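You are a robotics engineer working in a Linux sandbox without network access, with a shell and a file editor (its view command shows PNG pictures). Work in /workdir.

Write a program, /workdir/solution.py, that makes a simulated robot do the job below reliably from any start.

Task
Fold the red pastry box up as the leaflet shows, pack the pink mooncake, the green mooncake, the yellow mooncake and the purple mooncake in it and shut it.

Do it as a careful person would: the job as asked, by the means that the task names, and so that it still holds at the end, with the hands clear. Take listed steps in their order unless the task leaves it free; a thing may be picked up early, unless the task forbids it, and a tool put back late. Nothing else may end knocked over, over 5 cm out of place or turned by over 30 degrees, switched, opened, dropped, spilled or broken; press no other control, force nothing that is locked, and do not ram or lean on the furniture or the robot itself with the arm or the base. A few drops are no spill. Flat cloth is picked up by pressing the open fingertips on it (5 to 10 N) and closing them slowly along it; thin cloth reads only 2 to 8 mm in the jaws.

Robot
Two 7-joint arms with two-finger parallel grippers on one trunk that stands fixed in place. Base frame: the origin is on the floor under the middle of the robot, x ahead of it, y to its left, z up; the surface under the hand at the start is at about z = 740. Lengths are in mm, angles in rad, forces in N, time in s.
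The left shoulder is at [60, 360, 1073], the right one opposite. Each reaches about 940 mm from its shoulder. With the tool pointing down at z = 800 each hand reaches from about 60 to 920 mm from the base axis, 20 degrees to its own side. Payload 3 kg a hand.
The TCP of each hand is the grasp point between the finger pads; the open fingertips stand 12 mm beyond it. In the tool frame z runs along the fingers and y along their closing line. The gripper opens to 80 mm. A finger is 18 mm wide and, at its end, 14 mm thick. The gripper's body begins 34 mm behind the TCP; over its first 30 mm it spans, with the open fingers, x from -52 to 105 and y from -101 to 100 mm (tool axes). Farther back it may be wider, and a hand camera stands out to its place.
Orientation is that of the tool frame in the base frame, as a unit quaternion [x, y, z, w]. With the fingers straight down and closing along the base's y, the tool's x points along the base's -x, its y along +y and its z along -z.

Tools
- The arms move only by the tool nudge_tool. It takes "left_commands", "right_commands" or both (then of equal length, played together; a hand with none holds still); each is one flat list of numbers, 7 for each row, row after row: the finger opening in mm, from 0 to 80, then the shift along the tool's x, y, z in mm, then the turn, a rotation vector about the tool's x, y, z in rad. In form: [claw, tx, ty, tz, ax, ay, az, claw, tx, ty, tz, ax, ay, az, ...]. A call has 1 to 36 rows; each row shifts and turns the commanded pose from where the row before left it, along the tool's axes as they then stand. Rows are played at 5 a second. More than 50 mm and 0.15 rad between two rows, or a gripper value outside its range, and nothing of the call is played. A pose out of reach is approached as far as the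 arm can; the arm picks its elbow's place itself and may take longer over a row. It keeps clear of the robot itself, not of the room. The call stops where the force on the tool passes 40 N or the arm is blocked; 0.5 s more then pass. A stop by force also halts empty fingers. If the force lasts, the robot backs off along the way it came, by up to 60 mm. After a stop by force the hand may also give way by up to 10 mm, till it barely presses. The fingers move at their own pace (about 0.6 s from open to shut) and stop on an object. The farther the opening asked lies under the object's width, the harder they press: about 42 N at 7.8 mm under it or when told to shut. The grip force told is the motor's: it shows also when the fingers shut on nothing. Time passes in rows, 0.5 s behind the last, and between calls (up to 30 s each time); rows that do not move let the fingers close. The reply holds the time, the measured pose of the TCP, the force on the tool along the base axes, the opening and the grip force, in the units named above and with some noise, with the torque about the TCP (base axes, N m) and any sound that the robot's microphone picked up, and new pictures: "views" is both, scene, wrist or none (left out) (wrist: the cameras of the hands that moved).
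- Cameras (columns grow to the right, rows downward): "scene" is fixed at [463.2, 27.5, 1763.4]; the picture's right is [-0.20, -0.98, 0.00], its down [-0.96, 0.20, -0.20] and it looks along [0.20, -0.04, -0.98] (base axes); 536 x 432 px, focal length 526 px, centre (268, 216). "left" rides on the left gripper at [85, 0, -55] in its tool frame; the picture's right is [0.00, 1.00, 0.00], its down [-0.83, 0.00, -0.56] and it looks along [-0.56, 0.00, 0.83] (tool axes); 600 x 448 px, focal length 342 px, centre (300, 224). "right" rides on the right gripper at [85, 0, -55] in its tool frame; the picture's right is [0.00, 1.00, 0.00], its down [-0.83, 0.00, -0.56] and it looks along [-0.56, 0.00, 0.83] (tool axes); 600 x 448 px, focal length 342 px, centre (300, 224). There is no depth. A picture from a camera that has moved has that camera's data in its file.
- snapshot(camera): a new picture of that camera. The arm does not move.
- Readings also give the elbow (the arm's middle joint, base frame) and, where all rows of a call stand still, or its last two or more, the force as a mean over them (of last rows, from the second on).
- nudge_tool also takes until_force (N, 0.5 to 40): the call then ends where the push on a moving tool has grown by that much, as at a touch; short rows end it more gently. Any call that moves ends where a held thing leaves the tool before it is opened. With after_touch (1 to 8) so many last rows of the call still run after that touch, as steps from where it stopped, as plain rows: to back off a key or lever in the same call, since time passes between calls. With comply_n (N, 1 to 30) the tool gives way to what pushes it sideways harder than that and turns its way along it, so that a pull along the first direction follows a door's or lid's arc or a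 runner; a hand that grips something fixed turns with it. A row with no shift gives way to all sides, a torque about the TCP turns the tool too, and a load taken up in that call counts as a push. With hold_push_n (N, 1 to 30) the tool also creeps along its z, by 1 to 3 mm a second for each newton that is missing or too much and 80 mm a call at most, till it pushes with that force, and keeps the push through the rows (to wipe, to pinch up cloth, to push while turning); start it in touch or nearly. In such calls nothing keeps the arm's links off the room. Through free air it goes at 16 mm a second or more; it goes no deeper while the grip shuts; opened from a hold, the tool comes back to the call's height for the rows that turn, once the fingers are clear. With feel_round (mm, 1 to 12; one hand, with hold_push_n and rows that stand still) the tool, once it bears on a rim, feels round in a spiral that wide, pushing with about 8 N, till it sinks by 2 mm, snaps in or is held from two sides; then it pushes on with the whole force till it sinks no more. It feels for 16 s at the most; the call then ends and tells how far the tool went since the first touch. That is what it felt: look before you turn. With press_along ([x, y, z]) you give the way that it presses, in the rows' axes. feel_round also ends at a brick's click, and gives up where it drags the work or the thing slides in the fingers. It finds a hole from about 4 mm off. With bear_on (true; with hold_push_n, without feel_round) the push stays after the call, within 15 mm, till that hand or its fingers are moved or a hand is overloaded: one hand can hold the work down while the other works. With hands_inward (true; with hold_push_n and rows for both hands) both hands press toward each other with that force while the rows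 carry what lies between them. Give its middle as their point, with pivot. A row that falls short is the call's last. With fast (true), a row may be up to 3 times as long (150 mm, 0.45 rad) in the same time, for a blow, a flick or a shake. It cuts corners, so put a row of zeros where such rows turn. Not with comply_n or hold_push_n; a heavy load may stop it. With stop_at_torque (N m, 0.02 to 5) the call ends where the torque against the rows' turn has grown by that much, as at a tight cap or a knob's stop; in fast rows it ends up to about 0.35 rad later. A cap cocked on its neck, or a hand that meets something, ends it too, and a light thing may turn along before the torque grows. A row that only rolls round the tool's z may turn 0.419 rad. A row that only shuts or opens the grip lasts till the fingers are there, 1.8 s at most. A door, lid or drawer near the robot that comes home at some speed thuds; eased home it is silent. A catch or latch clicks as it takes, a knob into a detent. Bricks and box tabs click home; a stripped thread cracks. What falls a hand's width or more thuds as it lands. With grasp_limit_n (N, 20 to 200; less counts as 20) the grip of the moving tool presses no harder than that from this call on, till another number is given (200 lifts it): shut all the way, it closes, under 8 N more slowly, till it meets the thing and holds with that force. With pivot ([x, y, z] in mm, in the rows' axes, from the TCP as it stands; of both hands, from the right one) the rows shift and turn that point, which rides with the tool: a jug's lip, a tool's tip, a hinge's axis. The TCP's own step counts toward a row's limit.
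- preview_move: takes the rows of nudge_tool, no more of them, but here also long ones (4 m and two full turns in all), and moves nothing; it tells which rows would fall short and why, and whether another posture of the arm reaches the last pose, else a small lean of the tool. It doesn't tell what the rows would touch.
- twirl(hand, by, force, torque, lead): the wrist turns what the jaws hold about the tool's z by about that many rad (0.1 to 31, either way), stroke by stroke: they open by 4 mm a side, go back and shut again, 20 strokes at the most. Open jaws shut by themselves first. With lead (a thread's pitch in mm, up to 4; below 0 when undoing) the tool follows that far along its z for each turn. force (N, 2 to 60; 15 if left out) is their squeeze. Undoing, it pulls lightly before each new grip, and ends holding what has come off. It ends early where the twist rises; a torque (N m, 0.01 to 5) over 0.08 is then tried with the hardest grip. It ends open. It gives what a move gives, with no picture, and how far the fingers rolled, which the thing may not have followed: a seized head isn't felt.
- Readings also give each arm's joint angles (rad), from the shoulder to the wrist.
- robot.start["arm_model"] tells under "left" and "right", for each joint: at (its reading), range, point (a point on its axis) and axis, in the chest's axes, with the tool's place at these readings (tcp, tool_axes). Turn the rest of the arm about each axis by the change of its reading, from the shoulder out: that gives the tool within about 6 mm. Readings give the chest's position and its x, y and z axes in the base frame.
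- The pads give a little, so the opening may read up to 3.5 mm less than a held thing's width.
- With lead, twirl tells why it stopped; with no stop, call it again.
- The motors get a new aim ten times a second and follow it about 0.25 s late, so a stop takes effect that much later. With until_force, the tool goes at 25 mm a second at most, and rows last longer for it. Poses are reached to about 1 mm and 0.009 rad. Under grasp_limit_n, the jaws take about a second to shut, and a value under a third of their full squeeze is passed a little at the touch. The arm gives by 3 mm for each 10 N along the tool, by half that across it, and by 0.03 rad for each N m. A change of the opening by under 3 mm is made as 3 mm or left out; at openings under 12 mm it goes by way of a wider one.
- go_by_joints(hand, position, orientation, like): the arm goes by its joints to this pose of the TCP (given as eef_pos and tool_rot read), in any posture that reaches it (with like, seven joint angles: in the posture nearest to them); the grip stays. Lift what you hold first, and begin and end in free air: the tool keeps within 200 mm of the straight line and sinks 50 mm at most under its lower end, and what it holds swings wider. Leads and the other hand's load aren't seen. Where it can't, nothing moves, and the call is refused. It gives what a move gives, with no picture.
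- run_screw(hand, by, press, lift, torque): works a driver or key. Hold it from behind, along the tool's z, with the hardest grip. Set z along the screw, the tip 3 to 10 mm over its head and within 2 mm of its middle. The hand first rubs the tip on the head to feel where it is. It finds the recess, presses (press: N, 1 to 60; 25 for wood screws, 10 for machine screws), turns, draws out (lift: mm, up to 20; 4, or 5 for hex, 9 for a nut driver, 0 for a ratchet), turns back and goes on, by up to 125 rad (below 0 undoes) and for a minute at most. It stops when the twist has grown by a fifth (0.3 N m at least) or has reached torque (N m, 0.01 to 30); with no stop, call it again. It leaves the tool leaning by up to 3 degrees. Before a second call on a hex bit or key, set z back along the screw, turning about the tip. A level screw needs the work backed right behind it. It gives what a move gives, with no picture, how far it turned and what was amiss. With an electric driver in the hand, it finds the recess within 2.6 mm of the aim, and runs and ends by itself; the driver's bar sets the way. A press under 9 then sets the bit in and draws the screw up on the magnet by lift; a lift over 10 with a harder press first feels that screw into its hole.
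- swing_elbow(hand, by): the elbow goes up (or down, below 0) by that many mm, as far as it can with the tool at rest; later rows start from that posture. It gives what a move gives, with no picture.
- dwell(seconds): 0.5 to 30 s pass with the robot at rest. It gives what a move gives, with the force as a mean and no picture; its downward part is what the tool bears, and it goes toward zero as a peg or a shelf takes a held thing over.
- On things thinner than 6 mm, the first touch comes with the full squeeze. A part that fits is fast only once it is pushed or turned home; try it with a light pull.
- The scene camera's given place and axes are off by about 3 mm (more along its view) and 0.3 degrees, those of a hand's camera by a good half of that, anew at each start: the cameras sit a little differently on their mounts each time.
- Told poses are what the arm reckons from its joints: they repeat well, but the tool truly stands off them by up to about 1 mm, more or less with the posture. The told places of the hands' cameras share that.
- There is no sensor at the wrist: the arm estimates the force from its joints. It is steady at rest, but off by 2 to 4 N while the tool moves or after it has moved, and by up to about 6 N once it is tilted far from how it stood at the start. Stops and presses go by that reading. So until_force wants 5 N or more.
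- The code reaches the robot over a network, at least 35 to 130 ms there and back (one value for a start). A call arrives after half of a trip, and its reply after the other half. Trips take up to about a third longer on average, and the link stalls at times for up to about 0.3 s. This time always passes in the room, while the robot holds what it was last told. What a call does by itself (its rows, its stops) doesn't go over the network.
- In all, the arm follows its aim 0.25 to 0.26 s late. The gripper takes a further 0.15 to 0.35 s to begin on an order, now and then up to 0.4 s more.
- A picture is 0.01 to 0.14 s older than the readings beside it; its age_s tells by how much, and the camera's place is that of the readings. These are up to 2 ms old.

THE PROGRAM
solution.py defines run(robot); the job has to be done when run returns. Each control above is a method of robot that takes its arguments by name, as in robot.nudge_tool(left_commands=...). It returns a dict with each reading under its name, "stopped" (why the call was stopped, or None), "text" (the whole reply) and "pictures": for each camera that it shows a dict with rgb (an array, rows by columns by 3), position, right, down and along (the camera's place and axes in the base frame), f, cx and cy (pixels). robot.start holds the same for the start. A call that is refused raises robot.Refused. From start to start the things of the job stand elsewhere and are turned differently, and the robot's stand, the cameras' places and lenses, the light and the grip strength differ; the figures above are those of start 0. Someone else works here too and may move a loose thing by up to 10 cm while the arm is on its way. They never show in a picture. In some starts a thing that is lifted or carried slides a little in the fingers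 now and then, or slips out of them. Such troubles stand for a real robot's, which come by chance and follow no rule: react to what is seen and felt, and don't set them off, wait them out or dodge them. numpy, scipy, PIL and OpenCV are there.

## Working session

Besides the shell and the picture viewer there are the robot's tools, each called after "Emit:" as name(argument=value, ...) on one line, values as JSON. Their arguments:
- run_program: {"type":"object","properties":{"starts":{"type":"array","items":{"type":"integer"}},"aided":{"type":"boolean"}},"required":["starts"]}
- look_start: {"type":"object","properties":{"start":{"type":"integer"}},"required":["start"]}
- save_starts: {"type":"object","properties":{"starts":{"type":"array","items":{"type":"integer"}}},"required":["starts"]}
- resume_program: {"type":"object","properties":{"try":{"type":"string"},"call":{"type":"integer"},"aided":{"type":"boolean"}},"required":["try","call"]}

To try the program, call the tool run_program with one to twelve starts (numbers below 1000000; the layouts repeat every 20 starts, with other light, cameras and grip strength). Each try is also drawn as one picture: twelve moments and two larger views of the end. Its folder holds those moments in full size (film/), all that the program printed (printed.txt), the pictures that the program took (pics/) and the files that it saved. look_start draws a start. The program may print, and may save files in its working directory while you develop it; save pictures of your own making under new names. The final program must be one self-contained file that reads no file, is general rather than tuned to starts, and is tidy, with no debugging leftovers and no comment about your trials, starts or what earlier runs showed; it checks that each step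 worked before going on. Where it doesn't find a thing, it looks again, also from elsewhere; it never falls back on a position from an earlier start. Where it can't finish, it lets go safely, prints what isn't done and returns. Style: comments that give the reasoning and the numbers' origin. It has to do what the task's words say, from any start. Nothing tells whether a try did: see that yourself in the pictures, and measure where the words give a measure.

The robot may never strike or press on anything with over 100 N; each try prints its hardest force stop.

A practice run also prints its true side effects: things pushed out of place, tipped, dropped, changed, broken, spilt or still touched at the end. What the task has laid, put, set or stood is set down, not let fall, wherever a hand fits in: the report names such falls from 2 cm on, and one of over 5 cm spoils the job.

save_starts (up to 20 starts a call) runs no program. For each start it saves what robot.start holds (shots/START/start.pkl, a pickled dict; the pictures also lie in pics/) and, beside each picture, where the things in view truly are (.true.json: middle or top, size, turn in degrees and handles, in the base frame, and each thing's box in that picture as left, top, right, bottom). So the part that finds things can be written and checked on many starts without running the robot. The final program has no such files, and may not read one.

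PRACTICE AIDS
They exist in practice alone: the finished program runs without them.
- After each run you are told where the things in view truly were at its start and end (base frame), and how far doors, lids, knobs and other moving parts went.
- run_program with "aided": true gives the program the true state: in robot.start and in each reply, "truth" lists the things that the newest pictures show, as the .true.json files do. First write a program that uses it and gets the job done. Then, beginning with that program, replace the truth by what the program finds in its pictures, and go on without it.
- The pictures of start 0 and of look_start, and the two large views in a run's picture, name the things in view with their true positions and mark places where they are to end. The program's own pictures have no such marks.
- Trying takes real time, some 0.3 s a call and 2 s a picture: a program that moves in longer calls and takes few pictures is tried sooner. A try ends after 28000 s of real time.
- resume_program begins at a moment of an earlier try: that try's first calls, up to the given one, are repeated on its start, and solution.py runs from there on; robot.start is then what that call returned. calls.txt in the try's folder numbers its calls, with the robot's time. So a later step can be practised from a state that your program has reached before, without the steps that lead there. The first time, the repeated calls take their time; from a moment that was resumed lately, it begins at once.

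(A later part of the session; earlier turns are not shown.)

Emit:
run_program(starts=[0,1,2,5,6,11,12,13,14,18,19,4], aided=true)

```text
start 0: the program crashed; ended at 3 s after 2 calls; force stops 0; side effects: none; picture: runs/054_start0/film.png
truly, at the start (base frame, mm): red pastry box middle [637.0, -46.0, 750.0], turned -17.0 degrees; pink mooncake middle [537.0, 374.0, 760.0], turned -48.0 degrees; red pastry box inside top [637.0, -44.0, 752.0], turned -17.0 degrees; green mooncake middle [658.0, -292.0, 760.0], turned 19.0 degrees; yellow mooncake middle [760.0, 357.0, 760.0], turned -165.0 degrees; purple mooncake middle [766.0, -270.0, 760.0], turned 64.0 degrees; red pastry box inner wall middle [588.0, -206.0, 750.0], turned to 0.0 degrees (shut 90.0, open 0.0); red pastry box wall top middle [597.0, -178.0, 750.0], turned to -0.0 degrees (shut 90.0, open 0.0); red pastry box front wall middle [605.0, -149.0, 750.0], turned to -0.0 degrees (shut 90.0, open 0.0); red pastry box left lid wing middle [610.0, 187.0, 750.0], turned to 0.0 degrees (shut 90.0, open 0.0); red pastry box right front ear middle [704.0, -178.0, 750.0], turned to -0.0 degrees (shut 90.0, open 0.0); red pastry box lid flap middle [726.0, 251.0, 750.0], turned to 0.0 degrees (shut 90.0, open 0.0); red pastry box left front ear middle [507.0, -119.0, 750.0], turned to -0.0 degrees (shut 90.0, open 0.0); red pastry box lid middle [698.0, 157.0, 750.0], turned to 0.0 degrees (shut 90.0, open 0.0); red pastry box left back ear middle [569.0, 87.0, 750.0], turned to 0.0 degrees (shut 90.0, open 0.0); red pastry box right side middle [736.0, -75.0, 750.0], turned to -0.0 degrees (shut 90.0, open 0.0)
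truly, at the end (base frame, mm): red pastry box middle [637.0, -46.0, 750.0], turned -17.0 degrees; pink mooncake middle [537.0, 374.0, 760.0], turned -48.0 degrees; red pastry box inside top [637.0, -44.0, 752.0], turned -17.0 degrees; green mooncake middle [658.0, -292.0, 760.0], turned 19.0 degrees; yellow mooncake middle [760.0, 357.0, 760.0], turned -165.0 degrees; purple mooncake middle [766.0, -270.0, 760.0], turned 64.0 degrees; red pastry box left front ear middle [507.0, -119.0, 750.0], turned to -0.0 degrees (shut 90.0, open 0.0); red pastry box inner wall middle [588.0, -206.0, 750.0], turned to 0.0 degrees (shut 90.0, open 0.0); red pastry box wall top middle [597.0, -178.0, 750.0], turned to -0.0 degrees (shut 90.0, open 0.0); red pastry box left lid wing middle [610.0, 187.0, 750.0], turned to 0.0 degrees (shut 90.0, open 0.0); red pastry box front wall middle [605.0, -149.0, 750.0], turned to -0.0 degrees (shut 90.0, open 0.0); red pastry box left back ear middle [569.0, 87.0, 750.0], turned to 0.0 degrees (shut 90.0, open 0.0); red pastry box left side middle [538.0, -16.0, 750.0], turned to -0.0 degrees (shut 90.0, open 0.0); red pastry box lid middle [698.0, 157.0, 750.0], turned to 0.0 degrees (shut 90.0, open 0.0); red pastry box right front ear middle [704.0, -178.0, 750.0], turned to -0.0 degrees (shut 90.0, open 0.0); red pastry box back wall middle [668.0, 58.0, 750.0], turned to -0.0 degrees (shut 90.0, open 0.0)
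truly, parts that move: red pastry box inner wall turns from 90 (shut) to 0 (open) degrees: 0 at the start, 0 to 0 on the way, 0 at the end; red pastry box wall top turns from 90 (shut) to 0 (open) degrees: -0 at the start, -0 to -0 on the way, -0 at the end; red pastry box front wall turns from 90 (shut) to 0 (open) degrees: -0 at the start, -0 to -0 on the way, -0 at the end; red pastry box left lid wing turns from 90 (shut) to 0 (open) degrees: 0 at the start, 0 to 0 on the way, 0 at the end; red pastry box right front ear turns from 90 (shut) to 0 (open) degrees: -0 at the start, -0 to -0 on the way, -0 at the end; red pastry box lid flap turns from 90 (shut) to 0 (open) degrees: 0 at the start, 0 to 0 on the way, 0 at the end; red pastry box left front ear turns from 90 (shut) to 0 (open) degrees: -0 at the start, -0 to -0 on the way, -0 at the end; red pastry box lid turns from 90 (shut) to 0 (open) degrees: 0 at the start, 0 to 0 on the way, 0 at the end
Traceback (most recent call last):
  File "solution.py", line 7, in run
    V=[rig.view(c) for c in ('left','right','scene')]
       ~~~~~~~~^^^
  File "/workdir/box.py", line 489, in view
    return View(camera, self.robot.snapshot(camera=camera)["pictures"][camera],
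                        ~~~~~~~~~~~~~~~~~~~^^^^^^^^^^^^^^^
  File "/workdir/dev.py", line 50, in call
    s.note(rep); o=f"{s.n} {s.where()} t{rep['t']:.0f}"
                                         ~~~^^^^^
KeyError: 't'

start 1: the program crashed; ended at 0 s after 1 calls; force stops 0; side effects: none; picture: runs/054_start1/film.png
truly, at the start (base frame, mm): red pastry box middle [600.0, 194.0, 750.0], turned 180.0 degrees; pink mooncake middle [524.0, 447.0, 760.0], turned -27.0 degrees; red pastry box inside top [600.0, 192.0, 752.0], turned 180.0 degrees; green mooncake middle [560.0, -279.0, 760.0], turned 144.0 degrees; yellow mooncake middle [780.0, 358.0, 756.0], turned 86.0 degrees; purple mooncake middle [707.0, -256.0, 760.0], turned 60.0 degrees; red pastry box front wall middle [601.0, 302.0, 750.0], turned to -0.0 degrees (shut 90.0, open 0.0); red pastry box wall top middle [601.0, 332.0, 750.0], turned to -0.0 degrees (shut 90.0, open 0.0); red pastry box inner wall middle [601.0, 361.0, 750.0], turned to 0.0 degrees (shut 90.0, open 0.0); red pastry box right front ear middle [498.0, 301.0, 750.0], turned to -0.0 degrees (shut 90.0, open 0.0); red pastry box lid flap middle [600.0, -116.0, 750.0], turned to 0.0 degrees (shut 90.0, open 0.0); red pastry box left front ear middle [704.0, 301.0, 750.0], turned to -0.0 degrees (shut 90.0, open 0.0); red pastry box right side middle [497.0, 194.0, 750.0], turned to -0.0 degrees (shut 90.0, open 0.0); red pastry box right lid wing middle [508.0, -21.0, 750.0], turned to 0.0 degrees (shut 90.0, open 0.0); red pastry box lid middle [600.0, -18.0, 750.0], turned to 0.0 degrees (shut 90.0, open 0.0); red pastry box left side middle [704.0, 194.0, 750.0], turned to -0.0 degrees (shut 90.0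, open 0.0)
truly, at the end (base frame, mm): red pastry box middle [600.0, 194.0, 750.0], turned 180.0 degrees; pink mooncake middle [524.0, 447.0, 760.0], turned -27.0 degrees; red pastry box inside top [600.0, 192.0, 752.0], turned 180.0 degrees; green mooncake middle [560.0, -279.0, 760.0], turned 144.0 degrees; yellow mooncake middle [780.0, 358.0, 756.0], turned 86.0 degrees; purple mooncake middle [707.0, -256.0, 760.0], turned 60.0 degrees; red pastry box front wall middle [601.0, 302.0, 750.0], turned to -0.0 degrees (shut 90.0, open 0.0); red pastry box wall top middle [601.0, 332.0, 750.0], turned to -0.0 degrees (shut 90.0, open 0.0); red pastry box inner wall middle [601.0, 361.0, 750.0], turned to 0.0 degrees (shut 90.0, open 0.0); red pastry box right front ear middle [498.0, 301.0, 750.0], turned to -0.0 degrees (shut 90.0, open 0.0); red pastry box lid flap middle [600.0, -116.0, 750.0], turned to 0.0 degrees (shut 90.0, open 0.0); red pastry box left front ear middle [704.0, 301.0, 750.0], turned to -0.0 degrees (shut 90.0, open 0.0); red pastry box right side middle [497.0, 194.0, 750.0], turned to -0.0 degrees (shut 90.0, open 0.0); red pastry box right lid wing middle [508.0, -21.0, 750.0], turned to 0.0 degrees (shut 90.0, open 0.0); red pastry box lid middle [600.0, -18.0, 750.0], turned to 0.0 degrees (shut 90.0, open 0.0); red pastry box left side middle [704.0, 194.0, 750.0], turned to -0.0 degrees (shut 90.0, open 0.0)
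truly, parts that move: red pastry box front wall turns from 90 (shut) to 0 (open) degrees: -0 at the start, -0 to -0 on the way, -0 at the end; red pastry box wall top turns from 90 (shut) to 0 (open) degrees: -0 at the start, -0 to -0 on the way, -0 at the end; red pastry box inner wall turns from 90 (shut) to 0 (open) degrees: 0 at the start, 0 to 0 on the way, 0 at the end; red pastry box right front ear turns from 90 (shut) to 0 (open) degrees: -0 at the start, -0 to -0 on the way, -0 at the end; red pastry box lid flap turns from 90 (shut) to 0 (open) degrees: 0 at the start, 0 to 0 on the way, 0 at the end; red pastry box left front ear turns from 90 (shut) to 0 (open) degrees: -0 at the start, -0 to -0 on the way, -0 at the end; red pastry box right side turns from 90 (shut) to 0 (open) degrees: -0 at the start, -0 to -0 on the way, -0 at the end; red pastry box right lid wing turns from 90 (shut) to 0 (open) degrees: 0 at the start, 0 to 0 on the way, 0 at the end
Traceback (most recent call last):
  File "solution.py", line 6, in run
    rig.travel({h:Pose(np.array([430,y,1080.]),pointing_down((-1,0,0)),80) for h,y in zip(HANDS,(230,-230))})
    ~~~~~~~~~~^^^^^^^^^^^^^^^^^^^^^^^^^^^^^^^^^^^^^^^^^^^^^^^^^^^^^^^^^^^^^^^^^^^^^^^^^^^^^^^^^^^^^^^^^^^^^^^
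  File "/workdir/box.py", line 555, in travel
    self.play(paths)
    ~~~~~~~~~^^^^^^^
  File "/workdir/box.py", line 520, in play
    self.reply = self.robot.nudge_tool(**commands, **options)
                 ~~~~~~~~~~~~~~~~~~~~~^^^^^^^^^^^^^^^^^^^^^^^
  File "/workdir/dev.py", line 48, in call
    rep=getattr(s.r,name)(**kw); s.n+=1
Refused: 80.1 is not a number from 0 to 80

start 2: the program crashed; ended at 3 s after 2 calls; force stops 0; side effects: none; picture: runs/054_start2/film.png
truly, at the start (base frame, mm): red pastry box middle [512.0, 59.0, 750.0], turned 179.0 degrees; pink mooncake middle [530.0, 360.0, 757.0], turned -153.0 degrees; red pastry box inside top [512.0, 58.0, 752.0], turned 179.0 degrees; green mooncake middle [433.0, -378.0, 760.0], turned -26.0 degrees; yellow mooncake middle [609.0, 360.0, 757.0], turned 136.0 degrees; purple mooncake middle [620.0, -272.0, 760.0], turned 111.0 degrees; red pastry box lid flap middle [510.0, -250.0, 750.0], turned to 0.0 degrees (shut 90.0, open 0.0); red pastry box lid middle [511.0, -152.0, 750.0], turned to 0.0 degrees (shut 90.0, open 0.0); red pastry box left lid wing middle [603.0, -156.0, 750.0], turned to 0.0 degrees (shut 90.0, open 0.0); red pastry box left front ear middle [616.0, 166.0, 750.0], turned to -0.0 degrees (shut 90.0, open 0.0); red pastry box inner wall middle [514.0, 227.0, 750.0], turned to 0.0 degrees (shut 90.0, open 0.0); red pastry box wall top middle [514.0, 198.0, 750.0], turned to -0.0 degrees (shut 90.0, open 0.0); red pastry box right lid wing middle [418.0, -154.0, 750.0], turned to 0.0 degrees (shut 90.0, open 0.0); red pastry box front wall middle [513.0, 168.0, 750.0], turned to -0.0 degrees (shut 90.0, open 0.0); red pastry box back wall middle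 [511.0, -49.0, 750.0], turned to -0.0 degrees (shut 90.0, open 0.0); red pastry box left back ear middle [614.0, -49.0, 750.0], turned to 0.0 degrees (shut 90.0, open 0.0)
truly, at the end (base frame, mm): red pastry box middle [512.0, 59.0, 750.0], turned 179.0 degrees; pink mooncake middle [530.0, 360.0, 757.0], turned -153.0 degrees; red pastry box inside top [512.0, 58.0, 752.0], turned 179.0 degrees; green mooncake middle [433.0, -378.0, 760.0], turned -26.0 degrees; yellow mooncake middle [609.0, 360.0, 757.0], turned 136.0 degrees; purple mooncake middle [620.0, -272.0, 760.0], turned 111.0 degrees; red pastry box right front ear middle [410.0, 168.0, 750.0], turned to -0.0 degrees (shut 90.0, open 0.0); red pastry box right lid wing middle [418.0, -154.0, 750.0], turned to 0.0 degrees (shut 90.0, open 0.0); red pastry box inner wall middle [514.0, 227.0, 750.0], turned to 0.0 degrees (shut 90.0, open 0.0); red pastry box lid flap middle [510.0, -250.0, 750.0], turned to 0.0 degrees (shut 90.0, open 0.0); red pastry box wall top middle [514.0, 198.0, 750.0], turned to -0.0 degrees (shut 90.0, open 0.0); red pastry box front wall middle [513.0, 168.0, 750.0], turned to -0.0 degrees (shut 90.0, open 0.0); red pastry box lid middle [511.0, -152.0, 750.0], turned to 0.0 degrees (shut 90.0, open 0.0); red pastry box right side middle [409.0, 60.0, 750.0], turned to -0.0 degrees (shut 90.0, open 0.0); red pastry box right back ear middle [408.0, -47.0, 750.0], turned to 0.0 degrees (shut 90.0, open 0.0); red pastry box left lid wing middle [603.0, -156.0, 750.0], turned to 0.0 degrees (shut 90.0, open 0.0)
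truly, parts that move: red pastry box lid flap turns from 90 (shut) to 0 (open) degrees: 0 at the start, 0 to 0 on the way, 0 at the end; red pastry box lid turns from 90 (shut) to 0 (open) degrees: 0 at the start, 0 to 0 on the way, 0 at the end; red pastry box left lid wing turns from 90 (shut) to 0 (open) degrees: 0 at the start, 0 to 0 on the way, 0 at the end; red pastry box left front ear turns from 90 (shut) to 0 (open) degrees: -0 at the start, -0 to -0 on the way, -0 at the end; red pastry box inner wall turns from 90 (shut) to 0 (open) degrees: 0 at the start, 0 to 0 on the way, 0 at the end; red pastry box wall top turns from 90 (shut) to 0 (open) degrees: -0 at the start, -0 to -0 on the way, -0 at the end; red pastry box right lid wing turns from 90 (shut) to 0 (open) degrees: 0 at the start, 0 to 0 on the way, 0 at the end; red pastry box front wall turns from 90 (shut) to 0 (open) degrees: -0 at the start, -0 to -0 on the way, -0 at the end
Traceback (most recent call last):
  File "solution.py", line 7, in run
    V=[rig.view(c) for c in ('left','right','scene')]
       ~~~~~~~~^^^
  File "/workdir/box.py", line 489, in view
    return View(camera, self.robot.snapshot(camera=camera)["pictures"][camera],
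                        ~~~~~~~~~~~~~~~~~~~^^^^^^^^^^^^^^^
  File "/workdir/dev.py", line 50, in call
    s.note(rep); o=f"{s.n} {s.where()} t{rep['t']:.0f}"
                                         ~~~^^^^^
KeyError: 't'

start 5: the program crashed; ended at 3 s after 2 calls; force stops 0; side effects: none; picture: runs/054_start5/film.png
truly, at the start (base frame, mm): red pastry box middle [562.0, 80.0, 750.0], turned -179.0 degrees; pink mooncake middle [520.0, 307.0, 760.0], turned -91.0 degrees; red pastry box inside top [562.0, 79.0, 752.0], turned -179.0 degrees; green mooncake middle [597.0, -290.0, 760.0], turned 36.0 degrees; yellow mooncake middle [818.0, 183.0, 751.0], turned -34.0 degrees; purple mooncake middle [698.0, -333.0, 760.0], turned 116.0 degrees; red pastry box inner wall middle [558.0, 248.0, 750.0], turned to 0.0 degrees (shut 90.0, open 0.0); red pastry box lid flap middle [568.0, -229.0, 750.0], turned to 0.0 degrees (shut 90.0, open 0.0); red pastry box wall top middle [559.0, 218.0, 750.0], turned to -0.0 degrees (shut 90.0, open 0.0); red pastry box front wall middle [559.0, 188.0, 750.0], turned to -0.0 degrees (shut 90.0, open 0.0); red pastry box right lid wing middle [474.0, -136.0, 750.0], turned to 0.0 degrees (shut 90.0, open 0.0); red pastry box right front ear middle [456.0, 186.0, 750.0], turned to -0.0 degrees (shut 90.0, open 0.0); red pastry box lid middle [566.0, -131.0, 750.0], turned to 0.0 degrees (shut 90.0, open 0.0); red pastry box left front ear middle [662.0, 190.0, 750.0], turned to -0.0 degrees (shut 90.0, open 0.0); red pastry box left lid wing middle [659.0, -132.0, 750.0], turned to 0.0 degrees (shut 90.0, open 0.0); red pastry box right side middle [459.0, 78.0, 750.0], turned to -0.0 degrees (shut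 90.0, open 0.0)
truly, at the end (base frame, mm): red pastry box middle [562.0, 80.0, 750.0], turned -179.0 degrees; pink mooncake middle [520.0, 307.0, 760.0], turned -91.0 degrees; red pastry box inside top [562.0, 79.0, 752.0], turned -179.0 degrees; green mooncake middle [597.0, -290.0, 760.0], turned 36.0 degrees; yellow mooncake middle [818.0, 183.0, 751.0], turned -34.0 degrees; purple mooncake middle [698.0, -333.0, 760.0], turned 116.0 degrees; red pastry box right front ear middle [456.0, 186.0, 750.0], turned to -0.0 degrees (shut 90.0, open 0.0); red pastry box right lid wing middle [474.0, -136.0, 750.0], turned to 0.0 degrees (shut 90.0, open 0.0); red pastry box wall top middle [559.0, 218.0, 750.0], turned to -0.0 degrees (shut 90.0, open 0.0); red pastry box inner wall middle [558.0, 248.0, 750.0], turned to 0.0 degrees (shut 90.0, open 0.0); red pastry box front wall middle [559.0, 188.0, 750.0], turned to -0.0 degrees (shut 90.0, open 0.0); red pastry box lid flap middle [568.0, -229.0, 750.0], turned to 0.0 degrees (shut 90.0, open 0.0); red pastry box right side middle [459.0, 78.0, 750.0], turned to -0.0 degrees (shut 90.0, open 0.0); red pastry box lid middle [566.0, -131.0, 750.0], turned to 0.0 degrees (shut 90.0, open 0.0); red pastry box right back ear middle [461.0, -29.0, 750.0], turned to 0.0 degrees (shut 90.0, open 0.0); red pastry box left front ear middle [662.0, 190.0, 750.0], turned to -0.0 degrees (shut 90.0, open 0.0)
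truly, parts that move: red pastry box inner wall turns from 90 (shut) to 0 (open) degrees: 0 at the start, 0 to 0 on the way, 0 at the end; red pastry box lid flap turns from 90 (shut) to 0 (open) degrees: 0 at the start, 0 to 0 on the way, 0 at the end; red pastry box wall top turns from 90 (shut) to 0 (open) degrees: -0 at the start, -0 to -0 on the way, -0 at the end; red pastry box front wall turns from 90 (shut) to 0 (open) degrees: -0 at the start, -0 to -0 on the way, -0 at the end; red pastry box right lid wing turns from 90 (shut) to 0 (open) degrees: 0 at the start, 0 to 0 on the way, 0 at the end; red pastry box right front ear turns from 90 (shut) to 0 (open) degrees: -0 at the start, -0 to -0 on the way, -0 at the end; red pastry box lid turns from 90 (shut) to 0 (open) degrees: 0 at the start, 0 to 0 on the way, 0 at the end; red pastry box left front ear turns from 90 (shut) to 0 (open) degrees: -0 at the start, -0 to -0 on the way, -0 at the end
Traceback (most recent call last):
  File "solution.py", line 7, in run
    V=[rig.view(c) for c in ('left','right','scene')]
       ~~~~~~~~^^^
  File "/workdir/box.py", line 489, in view
    return View(camera, self.robot.snapshot(camera=camera)["pictures"][camera],
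                        ~~~~~~~~~~~~~~~~~~~^^^^^^^^^^^^^^^
  File "/workdir/dev.py", line 50, in call
    s.note(rep); o=f"{s.n} {s.where()} t{rep['t']:.0f}"
                                         ~~~^^^^^
KeyError: 't'

start 6: the program crashed; ended at 0 s after 1 calls; force stops 0; side effects: none; picture: runs/054_start6/film.png
truly, at the start (base frame, mm): red pastry box middle [691.0, -56.0, 750.0], turned 7.0 degrees; pink mooncake middle [630.0, 320.0, 760.0], turned 18.0 degrees; red pastry box inside top [690.0, -54.0, 752.0], turned 7.0 degrees; green mooncake middle [654.0, -318.0, 760.0], turned -150.0 degrees; yellow mooncake middle [797.0, 311.0, 760.0], turned -126.0 degrees; purple mooncake middle [778.0, -303.0, 760.0], turned -68.0 degrees; red pastry box left lid wing middle [572.0, 145.0, 750.0], turned to 0.0 degrees (shut 90.0, open 0.0); red pastry box lid flap middle [652.0, 251.0, 750.0], turned to 0.0 degrees (shut 90.0, open 0.0); red pastry box lid middle [664.0, 154.0, 750.0], turned to 0.0 degrees (shut 90.0, open 0.0); red pastry box left front ear middle [602.0, -176.0, 750.0], turned to -0.0 degrees (shut 90.0, open 0.0); red pastry box left back ear middle [575.0, 38.0, 750.0], turned to 0.0 degrees (shut 90.0, open 0.0); red pastry box inner wall middle [712.0, -222.0, 750.0], turned to 0.0 degrees (shut 90.0, open 0.0); red pastry box wall top middle [708.0, -193.0, 750.0], turned to -0.0 degrees (shut 90.0, open 0.0); red pastry box back wall middle [677.0, 51.0, 750.0], turned to -0.0 degrees (shut 90.0, open 0.0); red pastry box front wall middle [704.0, -163.0, 750.0], turned to -0.0 degrees (shut 90.0, open 0.0); red pastry box right lid wing middle [755.0, 168.0, 750.0], turned to 0.0 degrees (shut 90.0,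 open 0.0)
truly, at the end (base frame, mm): red pastry box middle [691.0, -56.0, 750.0], turned 7.0 degrees; pink mooncake middle [630.0, 320.0, 760.0], turned 18.0 degrees; red pastry box inside top [690.0, -54.0, 752.0], turned 7.0 degrees; green mooncake middle [654.0, -318.0, 760.0], turned -150.0 degrees; yellow mooncake middle [797.0, 311.0, 760.0], turned -126.0 degrees; purple mooncake middle [778.0, -303.0, 760.0], turned -68.0 degrees; red pastry box left lid wing middle [572.0, 145.0, 750.0], turned to 0.0 degrees (shut 90.0, open 0.0); red pastry box lid flap middle [652.0, 251.0, 750.0], turned to 0.0 degrees (shut 90.0, open 0.0); red pastry box lid middle [664.0, 154.0, 750.0], turned to 0.0 degrees (shut 90.0, open 0.0); red pastry box left front ear middle [602.0, -176.0, 750.0], turned to -0.0 degrees (shut 90.0, open 0.0); red pastry box left back ear middle [575.0, 38.0, 750.0], turned to 0.0 degrees (shut 90.0, open 0.0); red pastry box inner wall middle [712.0, -222.0, 750.0], turned to 0.0 degrees (shut 90.0, open 0.0); red pastry box wall top middle [708.0, -193.0, 750.0], turned to -0.0 degrees (shut 90.0, open 0.0); red pastry box back wall middle [677.0, 51.0, 750.0], turned to -0.0 degrees (shut 90.0, open 0.0); red pastry box front wall middle [704.0, -163.0, 750.0], turned to -0.0 degrees (shut 90.0, open 0.0); red pastry box right lid wing middle [755.0, 168.0, 750.0], turned to 0.0 degrees (shut 90.0, open 0.0)
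truly, parts that move: red pastry box left lid wing turns from 90 (shut) to 0 (open) degrees: 0 at the start, 0 to 0 on the way, 0 at the end; red pastry box lid flap turns from 90 (shut) to 0 (open) degrees: 0 at the start, 0 to 0 on the way, 0 at the end; red pastry box lid turns from 90 (shut) to 0 (open) degrees: 0 at the start, 0 to 0 on the way, 0 at the end; red pastry box left front ear turns from 90 (shut) to 0 (open) degrees: -0 at the start, -0 to -0 on the way, -0 at the end; red pastry box left back ear turns from 90 (shut) to 0 (open) degrees: 0 at the start, 0 to 0 on the way, 0 at the end; red pastry box inner wall turns from 90 (shut) to 0 (open) degrees: 0 at the start, 0 to 0 on the way, 0 at the end; red pastry box wall top turns from 90 (shut) to 0 (open) degrees: -0 at the start, -0 to -0 on the way, -0 at the end; red pastry box back wall turns from 90 (shut) to 0 (open) degrees: -0 at the start, -0 to -0 on the way, -0 at the end
Traceback (most recent call last):
  File "solution.py", line 6, in run
    rig.travel({h:Pose(np.array([430,y,1080.]),pointing_down((-1,0,0)),80) for h,y in zip(HANDS,(230,-230))})
    ~~~~~~~~~~^^^^^^^^^^^^^^^^^^^^^^^^^^^^^^^^^^^^^^^^^^^^^^^^^^^^^^^^^^^^^^^^^^^^^^^^^^^^^^^^^^^^^^^^^^^^^^^
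  File "/workdir/box.py", line 555, in travel
    self.play(paths)
    ~~~~~~~~~^^^^^^^
  File "/workdir/box.py", line 520, in play
    self.reply = self.robot.nudge_tool(**commands, **options)
                 ~~~~~~~~~~~~~~~~~~~~~^^^^^^^^^^^^^^^^^^^^^^^
  File "/workdir/dev.py", line 48, in call
    rep=getattr(s.r,name)(**kw); s.n+=1
Refused: 80.1 is not a number from 0 to 80

start 11: the program crashed; ended at 3 s after 2 calls; force stops 0; side effects: none; picture: runs/054_start11/film.png
truly, at the start (base frame, mm): red pastry box middle [592.0, 276.0, 750.0], turned 179.0 degrees; pink mooncake middle [494.0, 531.0, 760.0], turned -163.0 degrees; red pastry box inside top [592.0, 274.0, 752.0], turned 179.0 degrees; green mooncake middle [595.0, -204.0, 759.0], turned 23.0 degrees; yellow mooncake middle [735.0, 465.0, 760.0], turned -164.0 degrees; purple mooncake middle [749.0, -154.0, 759.0], turned 172.0 degrees; red pastry box lid flap middle [587.0, -34.0, 750.0], turned to 0.0 degrees (shut 90.0, open 0.0); red pastry box lid middle [588.0, 64.0, 750.0], turned to 0.0 degrees (shut 90.0, open 0.0); red pastry box right lid wing middle [496.0, 62.0, 750.0], turned to 0.0 degrees (shut 90.0, open 0.0); red pastry box front wall middle [593.0, 384.0, 750.0], turned to -0.0 degrees (shut 90.0, open 0.0); red pastry box wall top middle [594.0, 414.0, 750.0], turned to 0.0 degrees (shut 90.0, open 0.0); red pastry box inner wall middle [594.0, 443.0, 750.0], turned to 0.0 degrees (shut 90.0, open 0.0); red pastry box right front ear middle [490.0, 385.0, 750.0], turned to -0.0 degrees (shut 90.0, open 0.0); red pastry box left lid wing middle [681.0, 59.0, 750.0], turned to 0.0 degrees (shut 90.0, open 0.0); red pastry box right side middle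 [489.0, 277.0, 750.0], turned to -0.0 degrees (shut 90.0, open 0.0); red pastry box left front ear middle [696.0, 381.0, 750.0], turned to -0.0 degrees (shut 90.0, open 0.0)
truly, at the end (base frame, mm): red pastry box middle [592.0, 276.0, 750.0], turned 179.0 degrees; pink mooncake middle [494.0, 531.0, 760.0], turned -163.0 degrees; red pastry box inside top [592.0, 274.0, 752.0], turned 179.0 degrees; green mooncake middle [595.0, -204.0, 759.0], turned 23.0 degrees; yellow mooncake middle [735.0, 465.0, 760.0], turned -164.0 degrees; purple mooncake middle [749.0, -154.0, 759.0], turned 172.0 degrees; red pastry box right side middle [489.0, 277.0, 750.0], turned to -0.0 degrees (shut 90.0, open 0.0); red pastry box right back ear middle [487.0, 170.0, 750.0], turned to 0.0 degrees (shut 90.0, open 0.0); red pastry box right front ear middle [490.0, 385.0, 750.0], turned to -0.0 degrees (shut 90.0, open 0.0); red pastry box back wall middle [590.0, 167.0, 750.0], turned to -0.0 degrees (shut 90.0, open 0.0); maple pastry board middle [590.0, 182.0, 744.0], turned -91.0 degrees; red pastry box right lid wing middle [496.0, 62.0, 750.0], turned to 0.0 degrees (shut 90.0, open 0.0); red pastry box front wall middle [593.0, 384.0, 750.0], turned to -0.0 degrees (shut 90.0, open 0.0); red pastry box lid middle [588.0, 64.0, 750.0], turned to 0.0 degrees (shut 90.0, open 0.0); red pastry box wall top middle [594.0, 414.0, 750.0], turned to 0.0 degrees (shut 90.0, open 0.0); red pastry box lid flap middle [587.0, -34.0, 750.0], turned to 0.0 degrees (shut 90.0, open 0.0)
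truly, parts that move: red pastry box lid flap turns from 90 (shut) to 0 (open) degrees: 0 at the start, 0 to 0 on the way, 0 at the end; red pastry box lid turns from 90 (shut) to 0 (open) degrees: 0 at the start, 0 to 0 on the way, 0 at the end; red pastry box right lid wing turns from 90 (shut) to 0 (open) degrees: 0 at the start, 0 to 0 on the way, 0 at the end; red pastry box front wall turns from 90 (shut) to 0 (open) degrees: -0 at the start, -0 to -0 on the way, -0 at the end; red pastry box wall top turns from 90 (shut) to 0 (open) degrees: 0 at the start, 0 to 0 on the way, 0 at the end; red pastry box inner wall turns from 90 (shut) to 0 (open) degrees: 0 at the start, 0 to 0 on the way, 0 at the end; red pastry box right front ear turns from 90 (shut) to 0 (open) degrees: -0 at the start, -0 to -0 on the way, -0 at the end; red pastry box left lid wing turns from 90 (shut) to 0 (open) degrees: 0 at the start, 0 to 0 on the way, 0 at the end
Traceback (most recent call last):
  File "solution.py", line 7, in run
    V=[rig.view(c) for c in ('left','right','scene')]
       ~~~~~~~~^^^
  File "/workdir/box.py", line 489, in view
    return View(camera, self.robot.snapshot(camera=camera)["pictures"][camera],
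                        ~~~~~~~~~~~~~~~~~~~^^^^^^^^^^^^^^^
  File "/workdir/dev.py", line 50, in call
    s.note(rep); o=f"{s.n} {s.where()} t{rep['t']:.0f}"
                                         ~~~^^^^^
KeyError: 't'

start 12: the program crashed; ended at 3 s after 2 calls; force stops 0; side effects: none; picture: runs/054_start12/film.png
truly, at the start (base frame, mm): red pastry box middle [480.0, 186.0, 750.0], turned 180.0 degrees; pink mooncake middle [455.0, 484.0, 757.0], turned -133.0 degrees; red pastry box inside top [480.0, 184.0, 752.0], turned 180.0 degrees; green mooncake middle [387.0, -182.0, 760.0], turned 68.0 degrees; yellow mooncake middle [649.0, 396.0, 758.0], turned 156.0 degrees; purple mooncake middle [635.0, 1.0, 760.0], turned 177.0 degrees; red pastry box inner wall middle [481.0, 354.0, 750.0], turned to 0.0 degrees (shut 90.0, open 0.0); red pastry box wall top middle [481.0, 324.0, 750.0], turned to -0.0 degrees (shut 90.0, open 0.0); red pastry box front wall middle [480.0, 294.0, 750.0], turned to -0.0 degrees (shut 90.0, open 0.0); red pastry box left front ear middle [583.0, 293.0, 750.0], turned to -0.0 degrees (shut 90.0, open 0.0); red pastry box lid middle [478.0, -25.0, 750.0], turned to 0.0 degrees (shut 90.0, open 0.0); red pastry box lid flap middle [477.0, -123.0, 750.0], turned to 0.0 degrees (shut 90.0, open 0.0); red pastry box right front ear middle [377.0, 294.0, 750.0], turned to -0.0 degrees (shut 90.0, open 0.0); red pastry box left lid wing middle [571.0, -29.0, 750.0], turned to 0.0 degrees (shut 90.0, open 0.0); red pastry box right lid wing middle [386.0, -28.0, 750.0], turned to 0.0 degrees (shut 90.0, open 0.0); red pastry box back wall middle [479.0, 78.0, 750.0], turned to -0.0 degrees (shut 90.0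, open 0.0)
truly, at the end (base frame, mm): red pastry box middle [480.0, 186.0, 750.0], turned 180.0 degrees; pink mooncake middle [455.0, 484.0, 757.0], turned -133.0 degrees; red pastry box inside top [480.0, 184.0, 752.0], turned 180.0 degrees; green mooncake middle [387.0, -182.0, 760.0], turned 68.0 degrees; yellow mooncake middle [649.0, 396.0, 758.0], turned 156.0 degrees; purple mooncake middle [635.0, 1.0, 760.0], turned 177.0 degrees; red pastry box right side middle [376.0, 187.0, 750.0], turned to -0.0 degrees (shut 90.0, open 0.0); red pastry box front wall middle [480.0, 294.0, 750.0], turned to -0.0 degrees (shut 90.0, open 0.0); red pastry box right front ear middle [377.0, 294.0, 750.0], turned to -0.0 degrees (shut 90.0, open 0.0); red pastry box wall top middle [481.0, 324.0, 750.0], turned to -0.0 degrees (shut 90.0, open 0.0); red pastry box lid flap middle [477.0, -123.0, 750.0], turned to 0.0 degrees (shut 90.0, open 0.0); red pastry box inner wall middle [481.0, 354.0, 750.0], turned to 0.0 degrees (shut 90.0, open 0.0); maple pastry board middle [479.0, 92.0, 744.0], turned -90.0 degrees; red pastry box left side middle [583.0, 185.0, 750.0], turned to -0.0 degrees (shut 90.0, open 0.0); red pastry box back wall middle [479.0, 78.0, 750.0], turned to -0.0 degrees (shut 90.0, open 0.0); red pastry box right back ear middle [376.0, 79.0, 750.0], turned to 0.0 degrees (shut 90.0, open 0.0)
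truly, parts that move: red pastry box inner wall turns from 90 (shut) to 0 (open) degrees: 0 at the start, 0 to 0 on the way, 0 at the end; red pastry box wall top turns from 90 (shut) to 0 (open) degrees: -0 at the start, -0 to -0 on the way, -0 at the end; red pastry box front wall turns from 90 (shut) to 0 (open) degrees: -0 at the start, -0 to -0 on the way, -0 at the end; red pastry box left front ear turns from 90 (shut) to 0 (open) degrees: -0 at the start, -0 to -0 on the way, -0 at the end; red pastry box lid turns from 90 (shut) to 0 (open) degrees: 0 at the start, 0 to 0 on the way, 0 at the end; red pastry box lid flap turns from 90 (shut) to 0 (open) degrees: 0 at the start, 0 to 0 on the way, 0 at the end; red pastry box right front ear turns from 90 (shut) to 0 (open) degrees: -0 at the start, -0 to -0 on the way, -0 at the end; red pastry box left lid wing turns from 90 (shut) to 0 (open) degrees: 0 at the start, 0 to 0 on the way, 0 at the end
Traceback (most recent call last):
  File "solution.py", line 7, in run
    V=[rig.view(c) for c in ('left','right','scene')]
       ~~~~~~~~^^^
  File "/workdir/box.py", line 489, in view
    return View(camera, self.robot.snapshot(camera=camera)["pictures"][camera],
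                        ~~~~~~~~~~~~~~~~~~~^^^^^^^^^^^^^^^
  File "/workdir/dev.py", line 50, in call
    s.note(rep); o=f"{s.n} {s.where()} t{rep['t']:.0f}"
                                         ~~~^^^^^
KeyError: 't'

start 13: the program crashed; ended at 3 s after 2 calls; force stops 0; side effects: none; picture: runs/054_start13/film.png
truly, at the start (base frame, mm): red pastry box middle [511.0, 96.0, 750.0], turned 169.0 degrees; pink mooncake middle [395.0, 320.0, 760.0], turned -162.0 degrees; red pastry box inside top [511.0, 95.0, 752.0], turned 169.0 degrees; green mooncake middle [409.0, -340.0, 760.0], turned 13.0 degrees; yellow mooncake middle [662.0, 328.0, 757.0], turned -18.0 degrees; purple mooncake middle [638.0, -425.0, 760.0], turned -75.0 degrees; pastry box leaflet middle [845.0, -65.0, 873.0], turned -77.0 degrees; red pastry box left lid wing middle [559.0, -132.0, 750.0], turned to 0.0 degrees (shut 90.0, open 0.0); red pastry box inner wall middle [544.0, 261.0, 750.0], turned to 0.0 degrees (shut 90.0, open 0.0); red pastry box right front ear middle [431.0, 222.0, 750.0], turned to -0.0 degrees (shut 90.0, open 0.0); red pastry box wall top middle [538.0, 232.0, 750.0], turned to 0.0 degrees (shut 90.0, open 0.0); red pastry box left back ear middle [591.0, -30.0, 750.0], turned to 0.0 degrees (shut 90.0, open 0.0); red pastry box front wall middle [532.0, 202.0, 750.0], turned to -0.0 degrees (shut 90.0, open 0.0); red pastry box lid middle [469.0, -111.0, 750.0], turned to 0.0 degrees (shut 90.0, open 0.0); maple pastry board middle [503.0, -51.0, 744.0], turned -88.0 degrees; red pastry box lid flap middle [450.0, -207.0, 750.0], turned to 0.0 degrees (shut 90.0, open 0.0)
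truly, at the end (base frame, mm): red pastry box middle [511.0, 96.0, 750.0], turned 169.0 degrees; pink mooncake middle [395.0, 320.0, 760.0], turned -162.0 degrees; red pastry box inside top [511.0, 95.0, 752.0], turned 169.0 degrees; green mooncake middle [409.0, -340.0, 760.0], turned 13.0 degrees; yellow mooncake middle [662.0, 328.0, 757.0], turned -18.0 degrees; purple mooncake middle [638.0, -425.0, 760.0], turned -75.0 degrees; red pastry box right front ear middle [431.0, 222.0, 750.0], turned to -0.0 degrees (shut 90.0, open 0.0); red pastry box lid flap middle [450.0, -207.0, 750.0], turned to 0.0 degrees (shut 90.0, open 0.0); red pastry box front wall middle [532.0, 202.0, 750.0], turned to -0.0 degrees (shut 90.0, open 0.0); red pastry box wall top middle [538.0, 232.0, 750.0], turned to 0.0 degrees (shut 90.0, open 0.0); red pastry box right side middle [410.0, 117.0, 750.0], turned to -0.0 degrees (shut 90.0, open 0.0); red pastry box inner wall middle [544.0, 261.0, 750.0], turned to 0.0 degrees (shut 90.0, open 0.0); red pastry box lid middle [469.0, -111.0, 750.0], turned to 0.0 degrees (shut 90.0, open 0.0); red pastry box right lid wing middle [378.0, -96.0, 750.0], turned to 0.0 degrees (shut 90.0, open 0.0); red pastry box left lid wing middle [559.0, -132.0, 750.0], turned to 0.0 degrees (shut 90.0, open 0.0); maple pastry board middle [503.0, -51.0, 744.0], turned -88.0 degrees
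truly, parts that move: red pastry box left lid wing turns from 90 (shut) to 0 (open) degrees: 0 at the start, 0 to 0 on the way, 0 at the end; red pastry box inner wall turns from 90 (shut) to 0 (open) degrees: 0 at the start, 0 to 0 on the way, 0 at the end; red pastry box right front ear turns from 90 (shut) to 0 (open) degrees: -0 at the start, -0 to -0 on the way, -0 at the end; red pastry box wall top turns from 90 (shut) to 0 (open) degrees: 0 at the start, 0 to 0 on the way, 0 at the end; red pastry box left back ear turns from 90 (shut) to 0 (open) degrees: 0 at the start, 0 to 0 on the way, 0 at the end; red pastry box front wall turns from 90 (shut) to 0 (open) degrees: -0 at the start, -0 to -0 on the way, -0 at the end; red pastry box lid turns from 90 (shut) to 0 (open) degrees: 0 at the start, 0 to 0 on the way, 0 at the end; red pastry box lid flap turns from 90 (shut) to 0 (open) degrees: 0 at the start, 0 to 0 on the way, 0 at the end
Traceback (most recent call last):
  File "solution.py", line 7, in run
    V=[rig.view(c) for c in ('left','right','scene')]
       ~~~~~~~~^^^
  File "/workdir/box.py", line 489, in view
    return View(camera, self.robot.snapshot(camera=camera)["pictures"][camera],
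                        ~~~~~~~~~~~~~~~~~~~^^^^^^^^^^^^^^^
  File "/workdir/dev.py", line 50, in call
    s.note(rep); o=f"{s.n} {s.where()} t{rep['t']:.0f}"
                                         ~~~^^^^^
KeyError: 't'

start 14: the program crashed; ended at 0 s after 1 calls; force stops 0; side effects: none; picture: runs/054_start14/film.png
truly, at the start (base frame, mm): red pastry box middle [562.0, 101.0, 750.0], turned 175.0 degrees; pink mooncake middle [486.0, 382.0, 760.0], turned -46.0 degrees; red pastry box inside top [562.0, 100.0, 752.0], turned 175.0 degrees; yellow mooncake middle [709.0, 347.0, 760.0], turned -29.0 degrees; purple mooncake middle [720.0, -279.0, 760.0], turned -105.0 degrees; red pastry box right front ear middle [469.0, 218.0, 750.0], turned to -0.0 degrees (shut 90.0, open 0.0); red pastry box left lid wing middle [634.0, -121.0, 750.0], turned to 0.0 degrees (shut 90.0, open 0.0); red pastry box wall top middle [575.0, 239.0, 750.0], turned to -0.0 degrees (shut 90.0, open 0.0); red pastry box inner wall middle [578.0, 268.0, 750.0], turned to 0.0 degrees (shut 90.0, open 0.0); red pastry box lid flap middle [533.0, -207.0, 750.0], turned to 0.0 degrees (shut 90.0, open 0.0); red pastry box front wall middle [572.0, 209.0, 750.0], turned to -0.0 degrees (shut 90.0, open 0.0); red pastry box lid middle [542.0, -109.0, 750.0], turned to 0.0 degrees (shut 90.0, open 0.0); red pastry box right side middle [459.0, 111.0, 750.0], turned to -0.0 degrees (shut 90.0, open 0.0); red pastry box left back ear middle [654.0, -15.0, 750.0], turned to 0.0 degrees (shut 90.0, open 0.0); red pastry box left front ear middle [675.0, 199.0, 750.0], turned to -0.0 degrees (shut 90.0, open 0.0); red pastry box back wall middle [552.0, -6.0, 750.0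], turned to -0.0 degrees (shut 90.0, open 0.0)
truly, at the end (base frame, mm): red pastry box middle [562.0, 101.0, 750.0], turned 175.0 degrees; pink mooncake middle [486.0, 382.0, 760.0], turned -46.0 degrees; red pastry box inside top [562.0, 100.0, 752.0], turned 175.0 degrees; yellow mooncake middle [709.0, 347.0, 760.0], turned -29.0 degrees; purple mooncake middle [720.0, -279.0, 760.0], turned -105.0 degrees; red pastry box right front ear middle [469.0, 218.0, 750.0], turned to -0.0 degrees (shut 90.0, open 0.0); red pastry box left lid wing middle [634.0, -121.0, 750.0], turned to 0.0 degrees (shut 90.0, open 0.0); red pastry box wall top middle [575.0, 239.0, 750.0], turned to -0.0 degrees (shut 90.0, open 0.0); red pastry box inner wall middle [578.0, 268.0, 750.0], turned to 0.0 degrees (shut 90.0, open 0.0); red pastry box lid flap middle [533.0, -207.0, 750.0], turned to 0.0 degrees (shut 90.0, open 0.0); red pastry box front wall middle [572.0, 209.0, 750.0], turned to -0.0 degrees (shut 90.0, open 0.0); red pastry box lid middle [542.0, -109.0, 750.0], turned to 0.0 degrees (shut 90.0, open 0.0); red pastry box right side middle [459.0, 111.0, 750.0], turned to -0.0 degrees (shut 90.0, open 0.0); red pastry box left back ear middle [654.0, -15.0, 750.0], turned to 0.0 degrees (shut 90.0, open 0.0); red pastry box left front ear middle [675.0, 199.0, 750.0], turned to -0.0 degrees (shut 90.0, open 0.0); red pastry box back wall middle [552.0, -6.0, 750.0], turned to -0.0 degrees (shut 90.0, open 0.0)
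truly, parts that move: red pastry box right front ear turns from 90 (shut) to 0 (open) degrees: -0 at the start, -0 to -0 on the way, -0 at the end; red pastry box left lid wing turns from 90 (shut) to 0 (open) degrees: 0 at the start, 0 to 0 on the way, 0 at the end; red pastry box wall top turns from 90 (shut) to 0 (open) degrees: -0 at the start, -0 to -0 on the way, -0 at the end; red pastry box inner wall turns from 90 (shut) to 0 (open) degrees: 0 at the start, 0 to 0 on the way, 0 at the end; red pastry box lid flap turns from 90 (shut) to 0 (open) degrees: 0 at the start, 0 to 0 on the way, 0 at the end; red pastry box front wall turns from 90 (shut) to 0 (open) degrees: -0 at the start, -0 to -0 on the way, -0 at the end; red pastry box lid turns from 90 (shut) to 0 (open) degrees: 0 at the start, 0 to 0 on the way, 0 at the end; red pastry box right side turns from 90 (shut) to 0 (open) degrees: -0 at the start, -0 to -0 on the way, -0 at the end
Traceback (most recent call last):
  File "solution.py", line 6, in run
    rig.travel({h:Pose(np.array([430,y,1080.]),pointing_down((-1,0,0)),80) for h,y in zip(HANDS,(230,-230))})
    ~~~~~~~~~~^^^^^^^^^^^^^^^^^^^^^^^^^^^^^^^^^^^^^^^^^^^^^^^^^^^^^^^^^^^^^^^^^^^^^^^^^^^^^^^^^^^^^^^^^^^^^^^
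  File "/workdir/box.py", line 555, in travel
    self.play(paths)
    ~~~~~~~~~^^^^^^^
  File "/workdir/box.py", line 520, in play
    self.reply = self.robot.nudge_tool(**commands, **options)
                 ~~~~~~~~~~~~~~~~~~~~~^^^^^^^^^^^^^^^^^^^^^^^
  File "/workdir/dev.py", line 48, in call
    rep=getattr(s.r,name)(**kw); s.n+=1
Refused: 80.1 is not a number from 0 to 80

start 18: the program crashed; ended at 3 s after 2 calls; force stops 0; side effects: none; picture: runs/054_start18/film.png
truly, at the start (base frame, mm): red pastry box middle [541.0, 82.0, 750.0], turned -180.0 degrees; pink mooncake middle [523.0, 375.0, 758.0], turned 55.0 degrees; red pastry box inside top [541.0, 80.0, 752.0], turned -180.0 degrees; green mooncake middle [510.0, -372.0, 760.0], turned -172.0 degrees; yellow mooncake middle [833.0, 339.0, 751.0], turned -36.0 degrees; purple mooncake middle [651.0, -374.0, 760.0], turned 104.0 degrees; red pastry box inner wall middle [539.0, 250.0, 750.0], turned to 0.0 degrees (shut 90.0, open 0.0); red pastry box right front ear middle [437.0, 189.0, 750.0], turned to -0.0 degrees (shut 90.0, open 0.0); red pastry box wall top middle [540.0, 220.0, 750.0], turned to 0.0 degrees (shut 90.0, open 0.0); red pastry box front wall middle [540.0, 190.0, 750.0], turned to -0.0 degrees (shut 90.0, open 0.0); red pastry box right side middle [438.0, 81.0, 750.0], turned to -0.0 degrees (shut 90.0, open 0.0); red pastry box left front ear middle [643.0, 190.0, 750.0], turned to -0.0 degrees (shut 90.0, open 0.0); red pastry box left lid wing middle [635.0, -132.0, 750.0], turned to 0.0 degrees (shut 90.0, open 0.0); red pastry box lid flap middle [543.0, -227.0, 750.0], turned to 0.0 degrees (shut 90.0, open 0.0); pastry box leaflet middle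 [838.0, -80.0, 873.0], turned -89.0 degrees; red pastry box lid middle [542.0, -129.0, 750.0], turned to 0.0 degrees (shut 90.0, open 0.0)
truly, at the end (base frame, mm): red pastry box middle [541.0, 82.0, 750.0], turned -180.0 degrees; pink mooncake middle [523.0, 375.0, 758.0], turned 55.0 degrees; red pastry box inside top [541.0, 80.0, 752.0], turned -180.0 degrees; green mooncake middle [510.0, -372.0, 760.0], turned -172.0 degrees; yellow mooncake middle [833.0, 339.0, 751.0], turned -36.0 degrees; purple mooncake middle [651.0, -374.0, 760.0], turned 104.0 degrees; red pastry box right front ear middle [437.0, 189.0, 750.0], turned to -0.0 degrees (shut 90.0, open 0.0); red pastry box right lid wing middle [450.0, -133.0, 750.0], turned to 0.0 degrees (shut 90.0, open 0.0); red pastry box wall top middle [540.0, 220.0, 750.0], turned to 0.0 degrees (shut 90.0, open 0.0); red pastry box lid flap middle [543.0, -227.0, 750.0], turned to 0.0 degrees (shut 90.0, open 0.0); red pastry box inner wall middle [539.0, 250.0, 750.0], turned to 0.0 degrees (shut 90.0, open 0.0); red pastry box front wall middle [540.0, 190.0, 750.0], turned to -0.0 degrees (shut 90.0, open 0.0); red pastry box right side middle [438.0, 81.0, 750.0], turned to -0.0 degrees (shut 90.0, open 0.0); red pastry box lid middle [542.0, -129.0, 750.0], turned to 0.0 degrees (shut 90.0, open 0.0); red pastry box right back ear middle [439.0, -26.0, 750.0], turned to 0.0 degrees (shut 90.0, open 0.0); red pastry box left front ear middle [643.0, 190.0, 750.0], turned to -0.0 degrees (shut 90.0, open 0.0)
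truly, parts that move: red pastry box inner wall turns from 90 (shut) to 0 (open) degrees: 0 at the start, 0 to 0 on the way, 0 at the end; red pastry box right front ear turns from 90 (shut) to 0 (open) degrees: -0 at the start, -0 to -0 on the way, -0 at the end; red pastry box wall top turns from 90 (shut) to 0 (open) degrees: 0 at the start, 0 to 0 on the way, 0 at the end; red pastry box front wall turns from 90 (shut) to 0 (open) degrees: -0 at the start, -0 to -0 on the way, -0 at the end; red pastry box right side turns from 90 (shut) to 0 (open) degrees: -0 at the start, -0 to -0 on the way, -0 at the end; red pastry box left front ear turns from 90 (shut) to 0 (open) degrees: -0 at the start, -0 to -0 on the way, -0 at the end; red pastry box left lid wing turns from 90 (shut) to 0 (open) degrees: 0 at the start, 0 to 0 on the way, 0 at the end; red pastry box lid flap turns from 90 (shut) to 0 (open) degrees: 0 at the start, 0 to 0 on the way, 0 at the end
Traceback (most recent call last):
  File "solution.py", line 7, in run
    V=[rig.view(c) for c in ('left','right','scene')]
       ~~~~~~~~^^^
  File "/workdir/box.py", line 489, in view
    return View(camera, self.robot.snapshot(camera=camera)["pictures"][camera],
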